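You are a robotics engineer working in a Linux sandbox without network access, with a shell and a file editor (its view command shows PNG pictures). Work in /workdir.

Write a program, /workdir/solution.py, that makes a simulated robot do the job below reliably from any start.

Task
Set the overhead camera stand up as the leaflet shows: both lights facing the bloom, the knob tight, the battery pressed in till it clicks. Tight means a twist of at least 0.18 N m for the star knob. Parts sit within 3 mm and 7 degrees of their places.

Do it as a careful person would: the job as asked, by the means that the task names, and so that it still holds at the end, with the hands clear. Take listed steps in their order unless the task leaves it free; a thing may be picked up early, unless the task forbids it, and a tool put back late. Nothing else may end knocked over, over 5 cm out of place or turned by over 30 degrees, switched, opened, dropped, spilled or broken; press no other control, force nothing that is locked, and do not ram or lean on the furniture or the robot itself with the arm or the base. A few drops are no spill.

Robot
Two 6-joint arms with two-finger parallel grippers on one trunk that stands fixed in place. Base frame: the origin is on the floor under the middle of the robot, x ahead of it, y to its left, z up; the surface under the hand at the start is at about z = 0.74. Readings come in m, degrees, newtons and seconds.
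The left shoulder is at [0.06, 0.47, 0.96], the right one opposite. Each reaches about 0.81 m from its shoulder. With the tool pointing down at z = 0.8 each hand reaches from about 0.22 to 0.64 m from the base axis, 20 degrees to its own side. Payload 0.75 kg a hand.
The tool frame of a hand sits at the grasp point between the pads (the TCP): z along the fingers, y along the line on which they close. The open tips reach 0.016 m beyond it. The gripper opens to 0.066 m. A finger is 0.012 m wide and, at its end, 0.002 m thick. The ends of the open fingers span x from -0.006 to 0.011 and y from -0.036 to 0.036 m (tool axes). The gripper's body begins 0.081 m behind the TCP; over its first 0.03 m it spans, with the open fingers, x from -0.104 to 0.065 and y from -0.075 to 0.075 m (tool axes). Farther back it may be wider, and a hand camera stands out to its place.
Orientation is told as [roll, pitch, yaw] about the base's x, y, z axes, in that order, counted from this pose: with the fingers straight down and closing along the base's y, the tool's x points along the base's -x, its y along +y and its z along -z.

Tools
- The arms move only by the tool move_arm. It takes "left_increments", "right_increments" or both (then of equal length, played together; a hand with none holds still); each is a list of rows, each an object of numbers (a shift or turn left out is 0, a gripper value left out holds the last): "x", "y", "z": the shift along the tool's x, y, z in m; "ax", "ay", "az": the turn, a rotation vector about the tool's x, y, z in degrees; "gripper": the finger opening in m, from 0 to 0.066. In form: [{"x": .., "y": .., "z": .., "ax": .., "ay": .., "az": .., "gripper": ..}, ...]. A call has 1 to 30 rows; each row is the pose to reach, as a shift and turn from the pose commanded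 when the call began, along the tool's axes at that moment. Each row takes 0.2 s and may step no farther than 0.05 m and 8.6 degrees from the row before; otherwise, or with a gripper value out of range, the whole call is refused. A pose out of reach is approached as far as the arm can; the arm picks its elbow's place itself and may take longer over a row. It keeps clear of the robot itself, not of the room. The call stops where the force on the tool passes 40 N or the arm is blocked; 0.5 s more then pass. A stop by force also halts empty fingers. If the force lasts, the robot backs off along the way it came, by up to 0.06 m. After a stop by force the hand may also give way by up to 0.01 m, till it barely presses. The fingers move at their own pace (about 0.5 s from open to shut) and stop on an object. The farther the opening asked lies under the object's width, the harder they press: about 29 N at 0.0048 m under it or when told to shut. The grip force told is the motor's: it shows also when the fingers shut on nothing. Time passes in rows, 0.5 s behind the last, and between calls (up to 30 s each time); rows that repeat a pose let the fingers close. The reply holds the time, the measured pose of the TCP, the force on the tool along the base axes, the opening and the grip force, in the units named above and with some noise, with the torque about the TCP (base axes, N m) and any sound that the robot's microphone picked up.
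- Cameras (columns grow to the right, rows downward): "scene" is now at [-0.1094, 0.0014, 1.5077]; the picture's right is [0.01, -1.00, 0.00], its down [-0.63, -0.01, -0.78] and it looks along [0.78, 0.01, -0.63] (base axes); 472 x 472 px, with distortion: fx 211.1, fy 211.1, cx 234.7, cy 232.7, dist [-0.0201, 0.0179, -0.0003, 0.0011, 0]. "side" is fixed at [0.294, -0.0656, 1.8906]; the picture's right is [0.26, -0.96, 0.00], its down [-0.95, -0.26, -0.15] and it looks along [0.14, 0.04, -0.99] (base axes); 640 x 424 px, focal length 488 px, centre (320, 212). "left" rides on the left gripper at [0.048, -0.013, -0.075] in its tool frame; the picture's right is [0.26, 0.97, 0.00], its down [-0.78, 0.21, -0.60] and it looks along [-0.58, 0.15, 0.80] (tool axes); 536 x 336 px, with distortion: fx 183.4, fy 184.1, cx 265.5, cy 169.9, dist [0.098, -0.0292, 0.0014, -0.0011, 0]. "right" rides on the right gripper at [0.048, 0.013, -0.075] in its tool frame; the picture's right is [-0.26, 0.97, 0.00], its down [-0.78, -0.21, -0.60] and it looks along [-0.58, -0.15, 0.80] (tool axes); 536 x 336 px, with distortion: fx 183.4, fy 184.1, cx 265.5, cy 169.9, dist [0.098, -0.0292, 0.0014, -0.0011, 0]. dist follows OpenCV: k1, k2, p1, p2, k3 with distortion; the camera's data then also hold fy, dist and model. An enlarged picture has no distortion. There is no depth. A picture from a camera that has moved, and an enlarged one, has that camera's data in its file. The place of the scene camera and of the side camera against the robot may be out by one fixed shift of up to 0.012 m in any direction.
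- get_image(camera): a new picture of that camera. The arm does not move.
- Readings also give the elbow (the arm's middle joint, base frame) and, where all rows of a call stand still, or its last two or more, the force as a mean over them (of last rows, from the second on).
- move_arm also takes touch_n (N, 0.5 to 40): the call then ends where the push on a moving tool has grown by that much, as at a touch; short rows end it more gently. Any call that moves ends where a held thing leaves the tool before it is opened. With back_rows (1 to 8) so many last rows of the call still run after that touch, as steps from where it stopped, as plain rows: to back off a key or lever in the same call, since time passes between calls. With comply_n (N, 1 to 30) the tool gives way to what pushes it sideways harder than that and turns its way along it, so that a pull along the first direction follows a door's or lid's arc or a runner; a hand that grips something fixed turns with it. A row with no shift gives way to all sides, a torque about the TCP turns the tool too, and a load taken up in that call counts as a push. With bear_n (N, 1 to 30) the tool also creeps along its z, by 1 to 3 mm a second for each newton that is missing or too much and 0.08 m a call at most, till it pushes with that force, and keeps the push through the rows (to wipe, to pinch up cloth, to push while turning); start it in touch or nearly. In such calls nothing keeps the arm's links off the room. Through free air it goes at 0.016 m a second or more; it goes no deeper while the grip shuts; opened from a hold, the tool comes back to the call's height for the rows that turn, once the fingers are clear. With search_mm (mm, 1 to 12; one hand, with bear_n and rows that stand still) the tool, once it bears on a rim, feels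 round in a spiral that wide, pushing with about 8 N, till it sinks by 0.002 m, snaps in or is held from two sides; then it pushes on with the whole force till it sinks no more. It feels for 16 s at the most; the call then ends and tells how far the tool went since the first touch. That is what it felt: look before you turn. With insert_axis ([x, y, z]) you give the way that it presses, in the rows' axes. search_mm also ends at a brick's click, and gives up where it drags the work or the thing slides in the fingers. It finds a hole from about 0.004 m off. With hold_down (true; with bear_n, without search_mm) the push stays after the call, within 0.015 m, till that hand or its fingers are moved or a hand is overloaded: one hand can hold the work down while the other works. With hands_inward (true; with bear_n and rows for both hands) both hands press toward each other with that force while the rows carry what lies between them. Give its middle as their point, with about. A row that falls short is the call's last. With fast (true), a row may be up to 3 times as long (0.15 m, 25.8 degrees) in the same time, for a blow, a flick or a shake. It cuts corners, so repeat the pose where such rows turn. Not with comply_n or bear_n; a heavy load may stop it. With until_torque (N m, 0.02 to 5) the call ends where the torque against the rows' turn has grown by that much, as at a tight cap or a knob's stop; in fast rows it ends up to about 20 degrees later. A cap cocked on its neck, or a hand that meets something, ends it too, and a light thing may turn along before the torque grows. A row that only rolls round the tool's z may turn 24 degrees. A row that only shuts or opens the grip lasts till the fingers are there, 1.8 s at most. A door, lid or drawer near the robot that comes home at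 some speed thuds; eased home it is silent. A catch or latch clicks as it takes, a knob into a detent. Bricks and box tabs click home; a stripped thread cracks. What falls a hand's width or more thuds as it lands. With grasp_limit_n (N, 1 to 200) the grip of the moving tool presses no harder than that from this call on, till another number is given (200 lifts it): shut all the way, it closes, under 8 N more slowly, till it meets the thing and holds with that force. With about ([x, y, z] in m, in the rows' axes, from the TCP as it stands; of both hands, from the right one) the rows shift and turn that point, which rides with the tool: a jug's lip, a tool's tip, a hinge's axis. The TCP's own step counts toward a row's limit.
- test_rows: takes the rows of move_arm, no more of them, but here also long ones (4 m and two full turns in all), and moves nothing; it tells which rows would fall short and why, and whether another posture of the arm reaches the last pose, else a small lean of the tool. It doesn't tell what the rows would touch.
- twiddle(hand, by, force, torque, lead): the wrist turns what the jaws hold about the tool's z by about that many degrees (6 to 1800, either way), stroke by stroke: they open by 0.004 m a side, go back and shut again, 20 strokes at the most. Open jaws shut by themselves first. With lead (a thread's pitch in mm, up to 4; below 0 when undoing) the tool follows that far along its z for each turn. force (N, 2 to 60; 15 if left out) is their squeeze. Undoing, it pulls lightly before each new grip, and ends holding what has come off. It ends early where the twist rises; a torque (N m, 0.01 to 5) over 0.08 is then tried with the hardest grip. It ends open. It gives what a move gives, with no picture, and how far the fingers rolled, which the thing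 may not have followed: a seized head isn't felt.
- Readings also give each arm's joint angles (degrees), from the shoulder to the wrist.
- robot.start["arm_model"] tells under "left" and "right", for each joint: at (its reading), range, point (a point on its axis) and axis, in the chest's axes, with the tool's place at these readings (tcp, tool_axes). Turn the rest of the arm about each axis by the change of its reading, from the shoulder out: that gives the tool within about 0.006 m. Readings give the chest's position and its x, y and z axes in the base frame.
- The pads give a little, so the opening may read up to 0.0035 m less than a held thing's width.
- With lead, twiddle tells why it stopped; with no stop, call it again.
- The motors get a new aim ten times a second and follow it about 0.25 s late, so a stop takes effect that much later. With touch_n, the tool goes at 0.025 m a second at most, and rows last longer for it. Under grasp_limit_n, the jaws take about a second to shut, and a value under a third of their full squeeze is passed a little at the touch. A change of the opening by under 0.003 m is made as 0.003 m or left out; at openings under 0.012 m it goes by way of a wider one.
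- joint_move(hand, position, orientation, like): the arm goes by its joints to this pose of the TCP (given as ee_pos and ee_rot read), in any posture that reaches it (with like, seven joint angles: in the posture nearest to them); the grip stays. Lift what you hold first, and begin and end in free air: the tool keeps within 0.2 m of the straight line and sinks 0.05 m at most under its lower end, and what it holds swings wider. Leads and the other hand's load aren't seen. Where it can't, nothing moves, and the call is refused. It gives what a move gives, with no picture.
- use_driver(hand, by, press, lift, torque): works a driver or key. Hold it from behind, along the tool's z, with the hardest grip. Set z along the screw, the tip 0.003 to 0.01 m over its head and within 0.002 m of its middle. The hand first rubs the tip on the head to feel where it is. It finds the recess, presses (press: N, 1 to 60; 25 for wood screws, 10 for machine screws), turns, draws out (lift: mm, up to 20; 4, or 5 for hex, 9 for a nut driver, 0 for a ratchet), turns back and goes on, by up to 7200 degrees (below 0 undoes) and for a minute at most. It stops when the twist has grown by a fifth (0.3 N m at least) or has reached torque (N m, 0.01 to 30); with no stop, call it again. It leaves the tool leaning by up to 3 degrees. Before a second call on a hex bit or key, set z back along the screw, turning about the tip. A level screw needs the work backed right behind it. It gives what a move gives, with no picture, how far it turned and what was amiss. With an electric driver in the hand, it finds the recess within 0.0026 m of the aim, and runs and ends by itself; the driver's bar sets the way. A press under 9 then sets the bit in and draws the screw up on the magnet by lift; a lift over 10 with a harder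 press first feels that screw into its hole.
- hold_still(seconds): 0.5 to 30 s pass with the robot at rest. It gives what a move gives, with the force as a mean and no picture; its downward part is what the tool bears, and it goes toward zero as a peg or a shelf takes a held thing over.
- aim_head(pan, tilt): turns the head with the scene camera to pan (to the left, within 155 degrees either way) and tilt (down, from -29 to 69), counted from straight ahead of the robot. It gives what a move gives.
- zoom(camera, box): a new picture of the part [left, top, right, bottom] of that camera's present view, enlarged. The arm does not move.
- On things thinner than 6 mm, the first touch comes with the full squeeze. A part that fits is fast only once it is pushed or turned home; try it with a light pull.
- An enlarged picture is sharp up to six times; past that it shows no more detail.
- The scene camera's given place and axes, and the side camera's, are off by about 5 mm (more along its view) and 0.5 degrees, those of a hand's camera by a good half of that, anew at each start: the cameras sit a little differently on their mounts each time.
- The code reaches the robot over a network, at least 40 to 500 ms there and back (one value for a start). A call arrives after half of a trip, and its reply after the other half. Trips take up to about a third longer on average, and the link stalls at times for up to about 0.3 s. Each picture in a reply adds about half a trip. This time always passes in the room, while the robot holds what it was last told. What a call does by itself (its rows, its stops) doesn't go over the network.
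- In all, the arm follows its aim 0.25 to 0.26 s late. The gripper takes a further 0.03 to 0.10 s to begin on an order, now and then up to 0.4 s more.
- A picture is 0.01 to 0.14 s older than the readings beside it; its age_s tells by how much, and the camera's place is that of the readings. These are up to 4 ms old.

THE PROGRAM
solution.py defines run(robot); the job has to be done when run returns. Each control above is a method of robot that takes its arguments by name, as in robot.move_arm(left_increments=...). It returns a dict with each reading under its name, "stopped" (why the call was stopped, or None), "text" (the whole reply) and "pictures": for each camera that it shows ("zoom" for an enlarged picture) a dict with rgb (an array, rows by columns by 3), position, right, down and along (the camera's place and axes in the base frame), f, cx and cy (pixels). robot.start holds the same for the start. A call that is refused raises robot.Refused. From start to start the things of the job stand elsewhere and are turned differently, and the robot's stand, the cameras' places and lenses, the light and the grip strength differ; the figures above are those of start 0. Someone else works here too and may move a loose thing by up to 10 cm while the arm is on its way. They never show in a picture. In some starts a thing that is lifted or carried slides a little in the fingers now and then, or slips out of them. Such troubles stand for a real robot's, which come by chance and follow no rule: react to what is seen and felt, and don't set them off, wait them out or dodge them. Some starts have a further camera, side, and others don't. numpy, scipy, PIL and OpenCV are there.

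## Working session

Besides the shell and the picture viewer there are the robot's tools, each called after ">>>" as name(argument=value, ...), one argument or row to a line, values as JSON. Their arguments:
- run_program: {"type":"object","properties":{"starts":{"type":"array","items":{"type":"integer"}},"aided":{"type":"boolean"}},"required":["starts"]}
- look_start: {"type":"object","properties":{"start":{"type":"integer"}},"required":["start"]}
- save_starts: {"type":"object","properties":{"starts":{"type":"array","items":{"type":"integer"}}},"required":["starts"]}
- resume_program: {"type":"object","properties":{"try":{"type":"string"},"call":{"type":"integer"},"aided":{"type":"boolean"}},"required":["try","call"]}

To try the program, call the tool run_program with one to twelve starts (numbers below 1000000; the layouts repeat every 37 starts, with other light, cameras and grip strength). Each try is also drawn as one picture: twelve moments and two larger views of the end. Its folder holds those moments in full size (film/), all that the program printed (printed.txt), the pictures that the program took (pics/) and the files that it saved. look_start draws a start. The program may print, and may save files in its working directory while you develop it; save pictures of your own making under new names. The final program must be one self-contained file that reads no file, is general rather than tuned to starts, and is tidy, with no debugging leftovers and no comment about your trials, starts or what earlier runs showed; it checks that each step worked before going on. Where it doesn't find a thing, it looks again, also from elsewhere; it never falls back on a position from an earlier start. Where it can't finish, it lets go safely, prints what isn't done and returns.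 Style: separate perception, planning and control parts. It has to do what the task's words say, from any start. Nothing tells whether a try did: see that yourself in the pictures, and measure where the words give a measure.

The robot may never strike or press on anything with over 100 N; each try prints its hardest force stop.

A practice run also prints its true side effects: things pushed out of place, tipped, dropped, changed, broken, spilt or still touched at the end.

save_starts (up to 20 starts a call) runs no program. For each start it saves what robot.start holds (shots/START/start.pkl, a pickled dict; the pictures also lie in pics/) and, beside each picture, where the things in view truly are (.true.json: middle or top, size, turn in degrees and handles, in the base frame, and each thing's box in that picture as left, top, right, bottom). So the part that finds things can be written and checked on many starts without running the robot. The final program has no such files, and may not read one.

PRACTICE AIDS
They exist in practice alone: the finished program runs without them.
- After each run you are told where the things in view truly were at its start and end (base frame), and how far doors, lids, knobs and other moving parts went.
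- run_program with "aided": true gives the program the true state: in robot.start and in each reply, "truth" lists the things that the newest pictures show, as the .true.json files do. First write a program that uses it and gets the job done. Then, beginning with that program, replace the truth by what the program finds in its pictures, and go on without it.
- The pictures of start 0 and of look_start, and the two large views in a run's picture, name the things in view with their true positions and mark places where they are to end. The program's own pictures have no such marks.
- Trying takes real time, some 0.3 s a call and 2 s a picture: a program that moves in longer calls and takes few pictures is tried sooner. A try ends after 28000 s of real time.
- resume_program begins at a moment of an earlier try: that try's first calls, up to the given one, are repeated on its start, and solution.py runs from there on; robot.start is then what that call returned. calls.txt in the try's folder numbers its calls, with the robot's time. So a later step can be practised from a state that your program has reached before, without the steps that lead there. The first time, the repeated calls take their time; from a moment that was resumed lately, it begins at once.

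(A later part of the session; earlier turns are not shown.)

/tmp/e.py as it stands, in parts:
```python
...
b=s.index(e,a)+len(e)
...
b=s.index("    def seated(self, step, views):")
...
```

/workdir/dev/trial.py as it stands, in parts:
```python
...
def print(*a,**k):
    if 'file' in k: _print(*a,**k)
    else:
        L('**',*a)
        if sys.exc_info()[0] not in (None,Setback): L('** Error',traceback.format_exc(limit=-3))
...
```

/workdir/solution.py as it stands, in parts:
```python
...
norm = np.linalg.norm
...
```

```bash
cd /workdir && cat dev/ends.py && python3 dev/ends.py 59 && ls runs/059_start324 && for s in 324 325 326 327 328 329 330 331; do echo == $s; grep -i "heard\|snap\|thud\|click" -r runs/059_start$s/calls.txt | cut -c1-200 | head -5; done; head -c 1500 runs/059_start324/calls.txt
```

```text
import sys,glob,os,json,cv2,numpy as np
rows=[]
for run in sys.argv[1:]:
  for d in sorted(glob.glob(f'/workdir/runs/{int(run):03d}_start*')):
    fs=sorted(glob.glob(d+'/pics/*_zoom.png'),key=lambda f:int(os.path.basename(f).split('_')[0]))
    sc=[f for f in fs[-14:] if cv2.imread(f).shape[0]==cv2.imread(f).shape[1]]
    ims=[cv2.resize(cv2.imread(f),(400,400)) for f in (sc[-5],sc[-1])]
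    im=np.hstack(ims); im=(255*(im/255.)**0.7).astype('u1'); cv2.putText(im,d.split('_')[-1],(4,18),0,0.6,(0,255,255),2); rows.append(im)
if len(rows)%2: rows.append(0*rows[0])
cv2.imwrite('/tmp/a.png',np.vstack([np.hstack(rows[i:i+2]) for i in range(0,len(rows),2)]))
calls.txt
film
film.png
pics
printed.txt
solution.py
== 324
== 325
== 326
== 327
== 328
== 329
== 330
== 331
1 0.9 s joint_move
2 1.9 s joint_move
3 5.8 s move_arm
4 10.0 s move_arm
5 11.3 s aim_head
6 11.6 s get_image
7 11.9 s zoom
8 12.3 s zoom
9 12.6 s zoom
10 13.0 s zoom
11 13.3 s zoom
12 13.7 s zoom
13 14.0 s zoom
14 14.4 s zoom
15 14.8 s zoom
16 15.1 s zoom
17 27.0 s zoom
18 28.6 s zoom
19 29.8 s zoom
20 35.0 s move_arm
21 35.2 s zoom
22 42.1 s move_arm
23 42.3 s zoom
24 48.5 s move_arm
25 48.7 s zoom
26 53.9 s move_arm
27 54.1 s zoom
28 61.3 s move_arm
29 64.2 s move_arm
30 64.5 s zoom
31 69.6 s move_arm
32 69.8 s zoom
33 77.0 s move_arm
34 78.7 s move_arm
35 79.0 s zoom
36 86.2 s move_arm
37 88.5 s move_arm
38 88.8 s zoom
39 95.3 s move_arm
40 95.5 s zoom
41 102.7 s move_arm
42 105.1 s move_arm
43 105.3 s zoom
44 111.1 s move_arm
45 111.4 s zoom
46 114.3 s move_arm
47 114.6 s zoom
48 120.7 s move_arm
49 120.9 s zoom
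50 125.9 s move_arm
51 130.2 s move_arm
52 130.4 s zoom
53 135.7 s move_arm
54 135.9 s zoom
55 143.2 s move_arm
56 144.2 s move_arm
57 144.5 s zoom
58 151.8 s move_arm
59 153.8 s move_arm
60 154.0 s zoom
61 158.0 s move_arm
62 158.2 s zoom
63 165.5 s move_arm
64 168.2 s move_arm
65 168.5 s zoom
66 175.5 s move_arm
67 175.7 s zoom
68 182.7 s move_arm
69 182.9 s zoom
70 187.8 s move_arm
71 188.0 s zoom
72 195.2 s move_arm
73 197.8 s move_arm
74 198.0 s zoom
75 202.3 s move_arm
76 202.6 s zoom
77 209.6 s move_arm
78 209.8 s zoom
79 216.6 s move_arm
80 216.8 s zoom
81 222.9 s move_arm
82 224.2 s aim_head
83 224.4 s get_image
84 224.8 s zoom
85 225.1 s zoom
86 225.4 s
```

View /tmp/a.png

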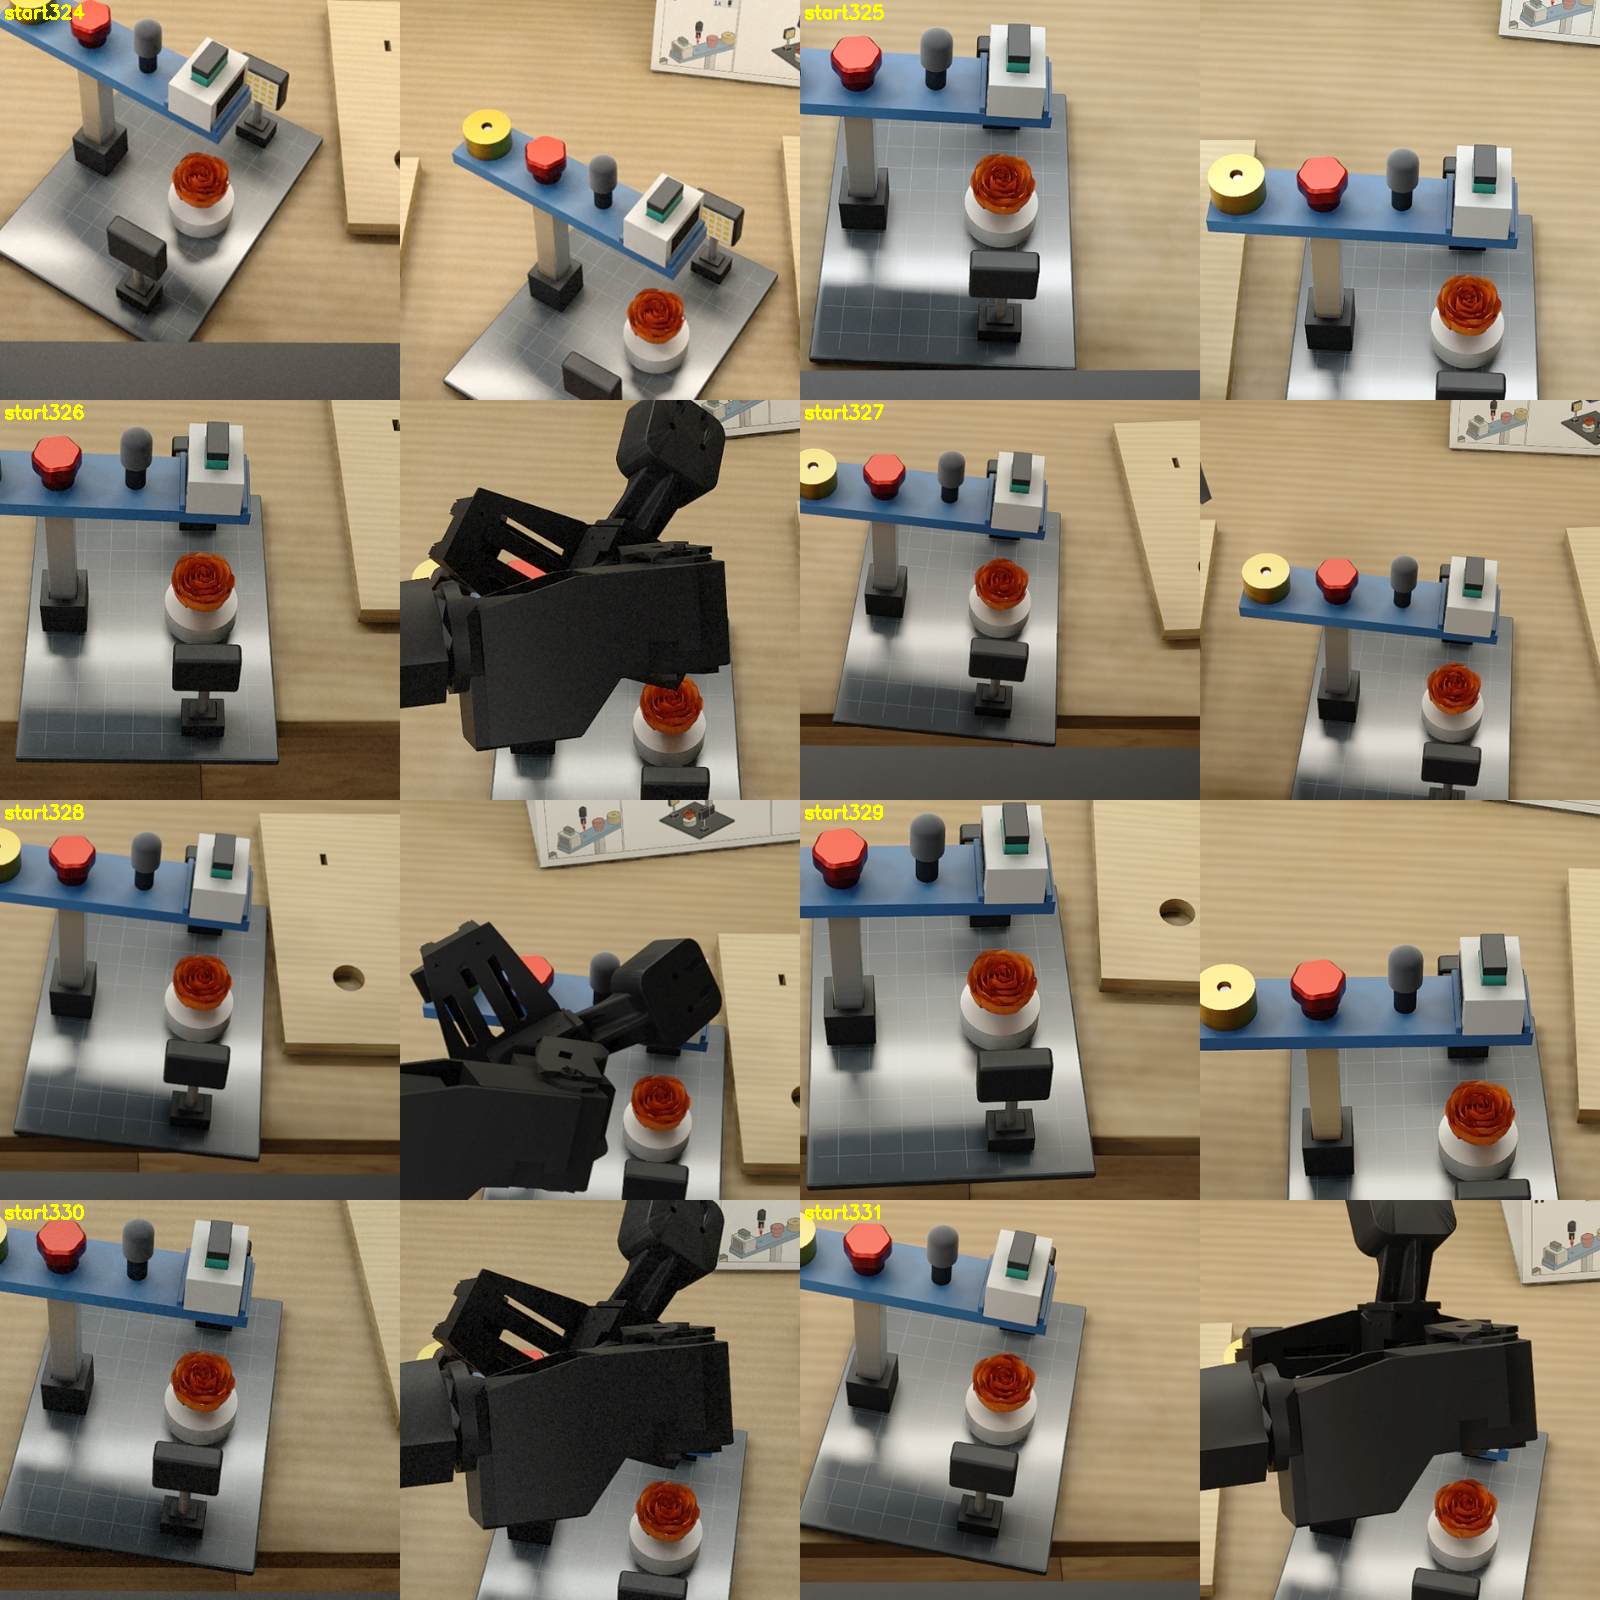

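>>> run_program(
  starts=[332,333,334,335,336,337,338,339],
)

```text
start 332: the program ran to its end; ended at 1654 s after 891 calls; force stops 0; side effects: none; picture: runs/060_start332/film.png
truly, at the start (base frame, m): camera stand base middle [0.476, -0.013, 0.762], turned -116.0 degrees; turntable plinth middle [0.315, 0.281, 0.768], turned 32.0 degrees; sample bloom middle [0.35, 0.353, 0.769], turned -96.0 degrees; mini panel light middle [0.571, -0.274, 0.791], turned -79.0 degrees; mini panel light middle [0.495, -0.507, 0.754], turned -55.0 degrees; square column middle [0.525, 0.286, 0.845], turned -96.0 degrees; boom arm middle [0.454, 0.413, 0.772], turned -96.0 degrees; counterweight middle [0.445, 0.272, 0.768], turned -142.0 degrees; cube camera middle [0.354, -0.309, 0.764], turned -125.0 degrees; microphone middle [0.386, -0.459, 0.75], turned 20.0 degrees; star knob middle [0.43, 0.34, 0.771], turned -96.0 degrees; camera battery middle [0.606, -0.4, 0.765], turned -30.0 degrees; camera gear board middle [0.514, -0.346, 0.753], turned -79.0 degrees; stand parts board middle [0.449, 0.333, 0.764], turned -96.0 degrees
truly, at the end (base frame, m): camera stand base middle [0.374, -0.013, 0.762], turned -12.0 degrees; turntable plinth middle [0.365, -0.052, 0.76], turned 151.0 degrees; sample bloom middle [0.365, -0.052, 0.781], turned -12.0 degrees; mini panel light middle [0.459, -0.073, 0.799], turned 168.0 degrees; mini panel light middle [0.273, -0.032, 0.799], turned -11.0 degrees; square column middle [0.388, 0.049, 0.837], turned -12.0 degrees; boom arm middle [0.381, 0.021, 0.914], turned -12.0 degrees; counterweight middle [0.399, 0.102, 0.923], turned -156.0 degrees; cube camera middle [0.365, -0.055, 0.919],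 turned -12.0 degrees; microphone middle [0.376, -0.004, 0.93], turned 58.0 degrees; star knob middle [0.387, 0.048, 0.926], turned -55.0 degrees; camera battery middle [0.365, -0.055, 0.942], turned 169.0 degrees
Setback: the base is not where it was.
Setback: the right arm stopped in row 21 (right hand): the held thing left the tool; the commanded pose is now the measured one.
The stand is set up.

start 333: the program ran to its end; ended at 1781 s after 907 calls; force stops 0; side effects: none; picture: runs/060_start333/film.png
truly, at the start (base frame, m): camera stand base middle [0.498, 0.038, 0.762], turned 106.0 degrees; turntable plinth middle [0.392, 0.296, 0.768], turned -98.0 degrees; sample bloom middle [0.404, 0.381, 0.769], turned -98.0 degrees; mini panel light middle [0.574, -0.222, 0.791], turned -87.0 degrees; mini panel light middle [0.549, -0.379, 0.766], turned 138.0 degrees; square column middle [0.575, 0.307, 0.845], turned -98.0 degrees; boom arm middle [0.45, 0.462, 0.772], turned 97.0 degrees; counterweight middle [0.476, 0.26, 0.768], turned 136.0 degrees; cube camera middle [0.456, -0.436, 0.763], turned 34.0 degrees; microphone middle [0.368, -0.435, 0.75], turned 82.0 degrees; star knob middle [0.482, 0.365, 0.771], turned -98.0 degrees; camera battery middle [0.508, -0.209, 0.765], turned -107.0 degrees; stand parts board middle [0.501, 0.357, 0.764], turned -98.0 degrees; camera gear board middle [0.507, -0.285, 0.753], turned -87.0 degrees
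truly, at the end (base frame, m): camera stand base middle [0.391, -0.011, 0.761], turned -1.0 degrees; turntable plinth middle [0.39, -0.051, 0.759], turned 165.0 degrees; sample bloom middle [0.389, -0.051, 0.78], turned -55.0 degrees; mini panel light middle [0.485, -0.054, 0.799], turned 179.0 degrees; mini panel light middle [0.295, -0.049, 0.797], turned -2.0 degrees; square column middle [0.392, 0.053, 0.836], turned -91.0 degrees; boom arm middle [0.39, 0.024, 0.912], turned -2.0 degrees; counterweight middle [0.392, 0.108, 0.922], turned 113.0 degrees; cube camera middle [0.388, -0.054, 0.918], turned -2.0 degrees; microphone middle [0.389, -0.001, 0.929], turned 88.0 degrees; star knob middle [0.391, 0.051, 0.924], turned -50.0 degrees; camera battery middle [0.388, -0.055, 0.94], turned 179.0 degrees
Setback: the left arm stopped in row 5 (left hand): the held thing left the tool; the commanded pose is now the measured one.
The stand is set up.

start 334: the program ran to its end; ended at 1764 s after 991 calls; force stops 0; side effects: none; picture: runs/060_start334/film.png
truly, at the start (base frame, m): camera stand base middle [0.565, 0.109, 0.762], turned -138.0 degrees; turntable plinth middle [0.401, 0.351, 0.768], turned -84.0 degrees; sample bloom middle [0.392, 0.436, 0.769], turned -84.0 degrees; mini panel light middle [0.372, -0.155, 0.755], turned -176.0 degrees; mini panel light middle [0.499, -0.403, 0.748], turned 50.0 degrees; square column middle [0.576, 0.404, 0.845], turned -84.0 degrees; boom arm middle [0.436, 0.584, 0.768], turned 159.0 degrees; counterweight middle [0.535, 0.339, 0.768], turned -89.0 degrees; cube camera middle [0.481, -0.146, 0.767], turned -85.0 degrees; microphone middle [0.393, -0.386, 0.75], turned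 -74.0 degrees; star knob middle [0.499, 0.403, 0.771], turned -121.0 degrees; camera battery middle [0.355, -0.421, 0.747], turned 7.0 degrees; camera gear board middle [0.549, -0.197, 0.753], turned -86.0 degrees; stand parts board middle [0.493, 0.436, 0.764], turned -84.0 degrees
truly, at the end (base frame, m): camera stand base middle [0.395, 0.012, 0.762], turned -8.0 degrees; turntable plinth middle [0.39, -0.027, 0.76], turned 152.0 degrees; sample bloom middle [0.39, -0.027, 0.781], turned -38.0 degrees; mini panel light middle [0.296, -0.015, 0.799], turned -8.0 degrees; mini panel light middle [0.484, -0.041, 0.799], turned 172.0 degrees; square column middle [0.404, 0.075, 0.837], turned -8.0 degrees; boom arm middle [0.4, 0.046, 0.914], turned -8.0 degrees; counterweight middle [0.411, 0.13, 0.923], turned 108.0 degrees; cube camera middle [0.39, -0.03, 0.919], turned -8.0 degrees; microphone middle [0.396, 0.022, 0.93], turned 89.0 degrees; star knob middle [0.404, 0.073, 0.926], turned -54.0 degrees; camera battery middle [0.39, -0.031, 0.942], turned 172.0 degrees
The stand is set up.

start 335: the program ran to its end; ended at 1672 s after 974 calls; force stops 0; side effects: none; picture: runs/060_start335/film.png
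truly, at the start (base frame, m): camera stand base middle [0.484, 0.099, 0.762], turned 172.0 degrees; turntable plinth middle [0.303, 0.358, 0.768], turned -89.0 degrees; sample bloom middle [0.302, 0.443, 0.769], turned -89.0 degrees; mini panel light middle [0.368, -0.44, 0.748], turned -42.0 degrees; mini panel light middle [0.475, -0.31, 0.791], turned -90.0 degrees; square column middle [0.483, 0.395, 0.845], turned -89.0 degrees; boom arm middle [0.399, 0.514, 0.772], turned -89.0 degrees; counterweight middle [0.37, 0.324, 0.768], turned -166.0 degrees; cube camera middle [0.34, -0.195, 0.767], turned -90.0 degrees; microphone middle [0.409, -0.42, 0.751], turned 33.0 degrees; star knob middle [0.466, 0.333, 0.771], turned 149.0 degrees; camera battery middle [0.298, -0.169, 0.765], turned -109.0 degrees; camera gear board middle [0.405, -0.25, 0.753], turned -90.0 degrees; stand parts board middle [0.402, 0.434, 0.764], turned -89.0 degrees
truly, at the end (base frame, m): camera stand base middle [0.363, 0.037, 0.762], turned -28.0 degrees; turntable plinth middle [0.343, 0.002, 0.76], turned -49.0 degrees; sample bloom middle [0.343, 0.002, 0.781], turned -74.0 degrees; mini panel light middle [0.26, 0.047, 0.799], turned -29.0 degrees; mini panel light middle [0.427, -0.044, 0.799], turned 151.0 degrees; square column middle [0.393, 0.093, 0.837], turned 62.0 degrees; boom arm middle [0.379, 0.068, 0.914], turned -29.0 degrees; counterweight middle [0.419, 0.141, 0.923], turned 171.0 degrees; cube camera middle [0.341, -0.001, 0.919], turned -29.0 degrees; microphone middle [0.366, 0.046, 0.93], turned 35.0 degrees; star knob middle [0.392, 0.091, 0.926], turned -145.0 degrees; camera battery middle [0.341, -0.001, 0.942], turned 152.0 degrees; stand parts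 board middle [0.402, 0.434, 0.764], turned -89.0 degrees
Setback: the base is not where it was.
The stand is set up.

start 336: the program ran to its end; ended at 1670 s after 783 calls; force stops 0; side effects: none; picture: runs/060_start336/film.png
truly, at the start (base frame, m): camera stand base middle [0.459, 0.068, 0.762], turned 28.0 degrees; turntable plinth middle [0.353, 0.366, 0.768], turned -94.0 degrees; sample bloom middle [0.358, 0.45, 0.769], turned -94.0 degrees; mini panel light middle [0.552, -0.181, 0.791], turned -100.0 degrees; mini panel light middle [0.478, -0.355, 0.766], turned 85.0 degrees; square column middle [0.535, 0.389, 0.845], turned -94.0 degrees; boom arm middle [0.46, 0.514, 0.772], turned -94.0 degrees; counterweight middle [0.457, 0.446, 0.768], turned -35.0 degrees; cube camera middle [0.317, -0.383, 0.763], turned 38.0 degrees; microphone middle [0.388, -0.413, 0.75], turned -52.0 degrees; star knob middle [0.538, 0.324, 0.771], turned 169.0 degrees; camera battery middle [0.325, -0.144, 0.754], turned 127.0 degrees; camera gear board middle [0.472, -0.227, 0.753], turned -100.0 degrees; stand parts board middle [0.457, 0.434, 0.764], turned -94.0 degrees
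truly, at the end (base frame, m): camera stand base middle [0.372, 0.003, 0.762], turned -13.0 degrees; turntable plinth middle [0.362, -0.035, 0.76], turned 112.0 degrees; sample bloom middle [0.362, -0.035, 0.781], turned -45.0 degrees; mini panel light middle [0.455, -0.058, 0.799], turned 166.0 degrees; mini panel light middle [0.27, -0.013, 0.799], turned -14.0 degrees; square column middle [0.387, 0.065, 0.837], turned -103.0 degrees; boom arm middle [0.38, 0.037, 0.914], turned -15.0 degrees; counterweight middle [0.401, 0.118, 0.923], turned -68.0 degrees; cube camera middle [0.36, -0.038, 0.919], turned 164.0 degrees; microphone middle [0.373, 0.013, 0.93], turned 87.0 degrees; star knob middle [0.386, 0.063, 0.926], turned -141.0 degrees; camera battery middle [0.36, -0.039, 0.942], turned -17.0 degrees
Setback: the counterweight is not in its place.
The stand is set up.

start 337: the program ran to its end; ended at 1668 s after 852 calls; force stops 0; side effects: none; picture: runs/060_start337/film.png
truly, at the start (base frame, m): camera stand base middle [0.529, -0.015, 0.762], turned -86.0 degrees; turntable plinth middle [0.361, 0.267, 0.768], turned -87.0 degrees; sample bloom middle [0.357, 0.352, 0.769], turned -87.0 degrees; mini panel light middle [0.531, -0.245, 0.791], turned -84.0 degrees; mini panel light middle [0.543, -0.364, 0.791], turned -84.0 degrees; square column middle [0.539, 0.311, 0.845], turned -87.0 degrees; boom arm middle [0.451, 0.427, 0.772], turned -87.0 degrees; counterweight middle [0.426, 0.289, 0.768], turned 16.0 degrees; cube camera middle [0.41, -0.483, 0.763], turned -88.0 degrees; microphone middle [0.551, -0.494, 0.75], turned 46.0 degrees; star knob middle [0.676, 0.247, 0.753], turned 167.0 degrees;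 camera battery middle [0.454, -0.421, 0.765], turned 31.0 degrees; camera gear board middle [0.468, -0.312, 0.753], turned -84.0 degrees; stand parts board middle [0.457, 0.347, 0.764], turned -87.0 degrees
truly, at the end (base frame, m): camera stand base middle [0.38, 0.002, 0.762], turned -16.0 degrees; turntable plinth middle [0.368, -0.036, 0.76], turned -173.0 degrees; sample bloom middle [0.368, -0.037, 0.781], turned -15.0 degrees; mini panel light middle [0.46, -0.063, 0.799], turned 163.0 degrees; mini panel light middle [0.277, -0.011, 0.799], turned -16.0 degrees; square column middle [0.397, 0.063, 0.837], turned -106.0 degrees; boom arm middle [0.389, 0.035, 0.914], turned -16.0 degrees; counterweight middle [0.412, 0.115, 0.923], turned -5.0 degrees; cube camera middle [0.367, -0.04, 0.919], turned -16.0 degrees; microphone middle [0.382, 0.011, 0.93], turned 91.0 degrees; star knob middle [0.397, 0.061, 0.926], turned 172.0 degrees; camera battery middle [0.367, -0.04, 0.942], turned 165.0 degrees
Setback: the base is not where it was.
The stand is set up.

start 338: the program ran to its end; ended at 1636 s after 842 calls; force stops 0; side effects: none; picture: runs/060_start338/film.png
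truly, at the start (base frame, m): camera stand base middle [0.444, -0.032, 0.762], turned -22.0 degrees; turntable plinth middle [0.355, 0.215, 0.768], turned -90.0 degrees; sample bloom middle [0.355, 0.3, 0.769], turned -90.0 degrees; mini panel light middle [0.377, -0.466, 0.748], turned 20.0 degrees; mini panel light middle [0.429, -0.553, 0.748], turned 40.0 degrees; square column middle [0.535, 0.25, 0.845], turned -90.0 degrees; boom arm middle [0.452, 0.37, 0.772], turned -90.0 degrees; counterweight middle [0.422, 0.27, 0.768], turned 141.0 degrees; cube camera middle [0.505, -0.482, 0.763], turned -81.0 degrees; microphone middle [0.562, -0.486, 0.75], turned 122.0 degrees; star knob middle [0.413, 0.439, 0.753], turned -9.0 degrees; camera battery middle [0.326, -0.337, 0.765], turned 158.0 degrees; camera gear board middle [0.425, -0.314, 0.753], turned -94.0 degrees; stand parts board middle [0.455, 0.29, 0.764], turned -90.0 degrees
truly, at the end (base frame, m): camera stand base middle [0.376, -0.017, 0.762], turned -12.0 degrees; turntable plinth middle [0.367, -0.056, 0.76], turned -33.0 degrees; sample bloom middle [0.367, -0.055, 0.781], turned 139.0 degrees; mini panel light middle [0.275, -0.036, 0.799], turned -12.0 degrees; mini panel light middle [0.461, -0.075, 0.799], turned 168.0 degrees; square column middle [0.389, 0.046, 0.837], turned -12.0 degrees; boom arm middle [0.382, 0.017, 0.914], turned -12.0 degrees; counterweight middle [0.4, 0.099, 0.923], turned 159.0 degrees; cube camera middle [0.365, -0.058, 0.919], turned -12.0 degrees; microphone middle [0.376, -0.007, 0.93], turned 56.0 degrees; star knob middle [0.388, 0.044, 0.926], turned 57.0 degrees; camera battery middle [0.365, -0.059, 0.942], turned 169.0 degrees
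The stand is set up.

start 339: the program ran to its end; ended at 1671 s after 890 calls; force stops 0; side effects: none; picture: runs/060_start339/film.png
truly, at the start (base frame, m): camera stand base middle [0.554, 0.052, 0.762], turned 102.0 degrees; turntable plinth middle [0.364, 0.359, 0.768], turned -85.0 degrees; sample bloom middle [0.356, 0.444, 0.769], turned -85.0 degrees; mini panel light middle [0.609, -0.381, 0.748], turned 174.0 degrees; mini panel light middle [0.335, -0.164, 0.766], turned 110.0 degrees; square column middle [0.54, 0.41, 0.845], turned -85.0 degrees; boom arm middle [0.374, 0.573, 0.768], turned 119.0 degrees; counterweight middle [0.632, 0.344, 0.757], turned -91.0 degrees; cube camera middle [0.306, -0.29, 0.763], turned 16.0 degrees; microphone middle [0.43, -0.376, 0.75], turned 82.0 degrees; star knob middle [0.493, 0.344, 0.771], turned 64.0 degrees; camera battery middle [0.304, -0.356, 0.747], turned 125.0 degrees; camera gear board middle [0.467, -0.225, 0.753], turned -88.0 degrees
truly, at the end (base frame, m): camera stand base middle [0.358, -0.013, 0.762], turned -6.0 degrees; turntable plinth middle [0.354, -0.052, 0.76], turned 105.0 degrees; sample bloom middle [0.355, -0.052, 0.781], turned 97.0 degrees; mini panel light middle [0.26, -0.042, 0.799], turned -7.0 degrees; mini panel light middle [0.449, -0.063, 0.799], turned 174.0 degrees; square column middle [0.365, 0.05, 0.837], turned -96.0 degrees; boom arm middle [0.362, 0.022, 0.914], turned -7.0 degrees; counterweight middle [0.372, 0.104, 0.923], turned -119.0 degrees; cube camera middle [0.353, -0.055, 0.919], turned -7.0 degrees; microphone middle [0.359, -0.003, 0.93], turned 77.0 degrees; star knob middle [0.365, 0.049, 0.926], turned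 121.0 degrees; camera battery middle [0.353, -0.055, 0.942], turned -7.0 degrees
The stand is set up.
```

```bash
cd /workdir && mkdir -p /tmp/fin && cat > /tmp/fin/t.py <<'E'
import numpy as np
# base, plinth, bloom, light, light, column, boom, weight, camera, mic, knob, battery : x y z yaw
D={
324:"356 19 762 -32;335 -14 760 -37;336 -14 781 -61;416 -65 799 148;254 35 799 -32;390 73 837 -122;374 49 914 -32;419 120 923 -130;333 -17 919 -32;361 28 930 -129;389 72 926 -24;333 -17 942 148",
325:"346 -20 762 -3;344 -60 760 -147;343 -60 781 20;439 -65 799 177;249 -56 799 -3;349 43 837 -3;347 15 914 -3;352 99 923 -116;343 -63 919 -3;346 -11 930 72;349 42 926 -114;343 -63 942 177",
326:"389 -12 761 -1;388 -52 759 -99;388 -52 780 -47;483 -53 799 179;293 -50 797 -1;389 52 836 -91;387 23 912 -2;390 107 922 24;385 -54 918 -2;386 -2 929 68;388 50 924 71;384 -55 940 -2",
327:"353 -23 762 -6;349 -63 760 -41;348 -62 781 -9;443 -73 799 174;254 -53 799 -6;359 40 837 -6;356 12 914 -7;365 95 923 -128;346 -66 919 -7;353 -14 930 21;359 38 926 63;346 -67 942 174",
328:"363 -32 762 -7;359 -71 760 13;359 -71 781 -44;453 -82 799 173;264 -60 799 -7;371 32 837 173;367 3 914 -8;379 86 923 92;356 -74 919 -8;363 -22 930 104;371 30 926 -56;356 -75 942 172",
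329:"388 -8 761 3;390 -48 759 180;390 -48 780 -54;485 -42 799 -177;295 -52 797 3;384 56 836 -87;384 27 912 2;380 111 922 11;388 -50 918 -178;385 2 929 72;383 54 924 -47;388 -50 941 -178",
330:"368 -10 762 -10;361 -50 760 -161;361 -50 781 18;455 -66 799 170;268 -34 799 -9;379 52 837 -10;374 24 914 -10;387 107 923 26;361 -52 919 -9;369 0 930 77;378 51 926 -61;361 -53 942 172",
331:"363 -15 762 -12;355 -54 760 100;355 -54 781 -168;447 -75 799 168;262 -34 799 -12;377 47 837 -12;371 19 914 -13;389 100 923 -21;352 -57 919 167;365 -6 930 102;377 45 926 177;352 -57 942 166",
332:"374 -13 762 -12;365 -52 760 151;365 -52 781 -12;459 -73 799 168;273 -32 799 -11;388 49 837 -12;381 21 914 -12;399 102 923 -156;365 -55 919 -12;376 -4 930 58;387 48 926 -55;365 -55 942 169",
333:"391 -11 761 -1;390 -51 759 165;389 -51 780 -55;485 -54 799 179;295 -49 797 -2;392 53 836 -91;390 24 912 -2;392 108 922 113;388 -54 918 -2;389 -1 929 88;391 51 924 -50;388 -55 940 179",
334:"395 12 762 -8;390 -27 760 152;390 -27 781 -38;484 -41 799 172;296 -15 799 -8;404 75 837 -8;400 46 914 -8;411 130 923 108;390 -30 919 -8;396 22 930 89;404 73 926 -54;390 -31 942 172",
335:"363 37 762 -28;343 2 760 -49;343 2 781 -74;427 -44 799 151;260 47 799 -29;393 93 837 62;379 68 914 -29;419 141 923 171;341 -1 919 -29;366 46 930 35;392 91 926 -145;341 -1 942 152",
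336:"372 3 762 -13;362 -35 760 112;362 -35 781 -45;455 -58 799 166;270 -13 799 -14;387 65 837 -103;380 37 914 -15;401 118 923 -68;360 -38 919 164;373 13 930 87;386 63 926 -141;360 -39 942 -17",
337:"380 2 762 -16;368 -36 760 -173;368 -37 781 -15;460 -63 799 163;277 -11 799 -16;397 63 837 -106;389 35 914 -16;412 115 923 -5;367 -40 919 -16;382 11 930 91;397 61 926 172;367 -40 942 165",
338:"376 -17 762 -12;367 -56 760 -33;367 -55 781 139;461 -75 799 168;275 -36 799 -12;389 46 837 -12;382 17 914 -12;400 99 923 159;365 -58 919 -12;376 -7 930 56;388 44 926 57;365 -59 942 169",
339:"358 -13 762 -6;354 -52 760 105;355 -52 781 97;449 -63 799 174;260 -42 799 -7;365 50 837 -96;362 22 914 -7;372 104 923 -119;353 -55 919 -7;359 -3 930 77;365 49 926 121;353 -55 942 -7"}
N='base plinth bloom lightF lightN column boom weight camera mic knob battery'.split()
P=dict(plinth='base',bloom='plinth',lightF='base',lightN='base',column='base',boom='column',weight='boom',camera='boom',mic='boom',knob='column',battery='camera')
R={n:[] for n in P}; B={n:[] for n in P}
for s,t in D.items():
    v=dict(zip(N,[np.array(x.split(),float) for x in t.split(';')]))
    def rot(a): a=np.radians(a); return np.array([[np.cos(a),np.sin(a),0],[-np.sin(a),np.cos(a),0],[0,0,1]])
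    for n,p in P.items():
        ref=v['boom'][3] if p in('boom','camera') else v['base'][3]
        R[n].append(np.r_[rot(ref)@(v[n][:3]-v[p][:3]),(v[n][3]-ref+45)%90-45])
        B[n].append(rot(v['base'][3])@(v[n][:3]-v['base'][:3]))
np.set_printoptions(precision=1,suppress=True)
for n in P:
    a=np.array(R[n]); b=np.array(B[n])
    print(f'{n:8s} on {P[n]:7s} mean',a[:,:3].mean(0),'max dev',np.linalg.norm(a[:,:3]-a[:,:3].mean(0),axis=1).max().round(1),'| yaw',np.abs(a[:,3]).max() if n in('lightF','lightN','column','boom','camera','battery') else '-','| in base',b.mean(0),np.linalg.norm(b-b.mean(0),axis=1).max().round(1))
E
python3 /tmp/fin/t.py; sed -n 1,284p src/c_kit.py | grep -n -i -A16 "LEAFLET\|steps = " | head -70; md5sum solution.py runs/059_start324/solution.py runs/060_start339/solution.py; python3 dev/ends.py 60
```

```text
plinth   on base    mean [ -0.2 -39.8  -2. ] max dev 1.2 | yaw - | in base [ -0.2 -39.8  -2. ] 1.2
bloom    on plinth  mean [-0.1  0.1 21. ] max dev 1.3 | yaw - | in base [ -0.3 -39.7  19. ] 1.5
lightF   on base    mean [ 95.1 -40.2  37.2] max dev 1.5 | yaw 1.0 | in base [ 95.1 -40.2  37.2] 1.5
lightN   on base    mean [-95.  -39.9  36.8] max dev 1.6 | yaw 1.0 | in base [-95.  -39.9  36.8] 1.6
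column   on base    mean [-0.  63.7 75. ] max dev 1.1 | yaw 0.0 | in base [-0.  63.7 75. ] 1.1
boom     on column  mean [ -0.6 -28.8  76.8] max dev 1.2 | yaw 2.0 | in base [ -0.6  34.9 151.8] 2.2
weight   on boom    mean [-0.3 83.7  9.2] max dev 1.4 | yaw - | in base [  0.  118.5 161. ] 2.4
camera   on boom    mean [  0.1 -77.7   5.2] max dev 1.6 | yaw 1.0 | in base [ -1.4 -42.8 157. ] 2.3
mic      on boom    mean [ -0.2 -25.2  16.2] max dev 1.1 | yaw - | in base [ -1.1   9.7 168. ] 2.1
knob     on column  mean [-0.3 -1.8 88.8] max dev 1.2 | yaw - | in base [ -0.3  61.9 163.8] 2.0
battery  on camera  mean [ 0.  -0.5 22.9] max dev 1.4 | yaw 2.0 | in base [ -1.4 -43.3 179.9] 3.0
4:# The kit: each part's shape, where it can be gripped, and where the leaflet puts it (dimensions in mm)
5-# ======================================================================================================================
6-
7-@dataclass
8-class Pinch:
9-    """A place for the fingertips: its middle, the line on which they close, the width there, and how far past it they go."""
10-    point: tuple
11-    axis: np.ndarray
12-    width: float
13-    cost: float = 0.0
14-    depths: tuple = (6, 1.5)
15-
16-
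17-@dataclass(eq=False)
18-class Kind:
19-    """What is known of a sort of part. Its z runs up from its foot as it sits in the finished stand."""
20-    shape: Shape
--
189:# The leaflet's steps in order: the part, what it goes on, and its place there. The lights' faces are on their +x.
190:LEAFLET = (('plinth', 'base', at(0, -40, 10)),
191-           ('bloom', 'plinth', at(0, 0, 7)),
192-           ('light', 'base', at(96, -40, 12, turn=np.pi)),
193-           ('light', 'base', at(-96, -40, 12)),
194-           ('column', 'base', at(0, 65, 10)),
195-           ('boom', 'column', at(0, -27.5, 150)),
196-           ('knob', 'column', at(0, 0, 162)),
197-           ('counterweight', 'boom', at(0, 83.5, 12)),
198-           ('camera', 'boom', at(0, -77.5, -2)),
199-           ('battery', 'camera', at(0, 0, 30)),
200-           ('microphone', 'boom', at(0, -24.5, 2)))
201-
202-# The holders on the boards, in which parts may stand.
203-HOLDERS = {'plinth': [('parts board', at(75, -100, 18))],
204-           'bloom': [('parts board', at(-10, -100, 5))],
205-           'column': [('parts board', at(40, 80, 18))],
206-           'counterweight': [('parts board', at(75, -25, 18))],
--
237:    """One of the leaflet's steps."""
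238-    name: str
239-    parent: Thing
240-    place: np.ndarray
241-    part: Thing = None          # the part that has been fitted
242-    done: bool = False
243-
244-    @property
245-    def kind(self):
246-        return KINDS[self.name]
247-
248-    @property
249-    def target(self):
250-        return self.parent.pose @ self.place
251-
252-    @property
253-    def mouth(self):
224ac310d65fe5d9907f08e434bc62b2  solution.py
224ac310d65fe5d9907f08e434bc62b2  runs/059_start324/solution.py
224ac310d65fe5d9907f08e434bc62b2  runs/060_start339/solution.py
```

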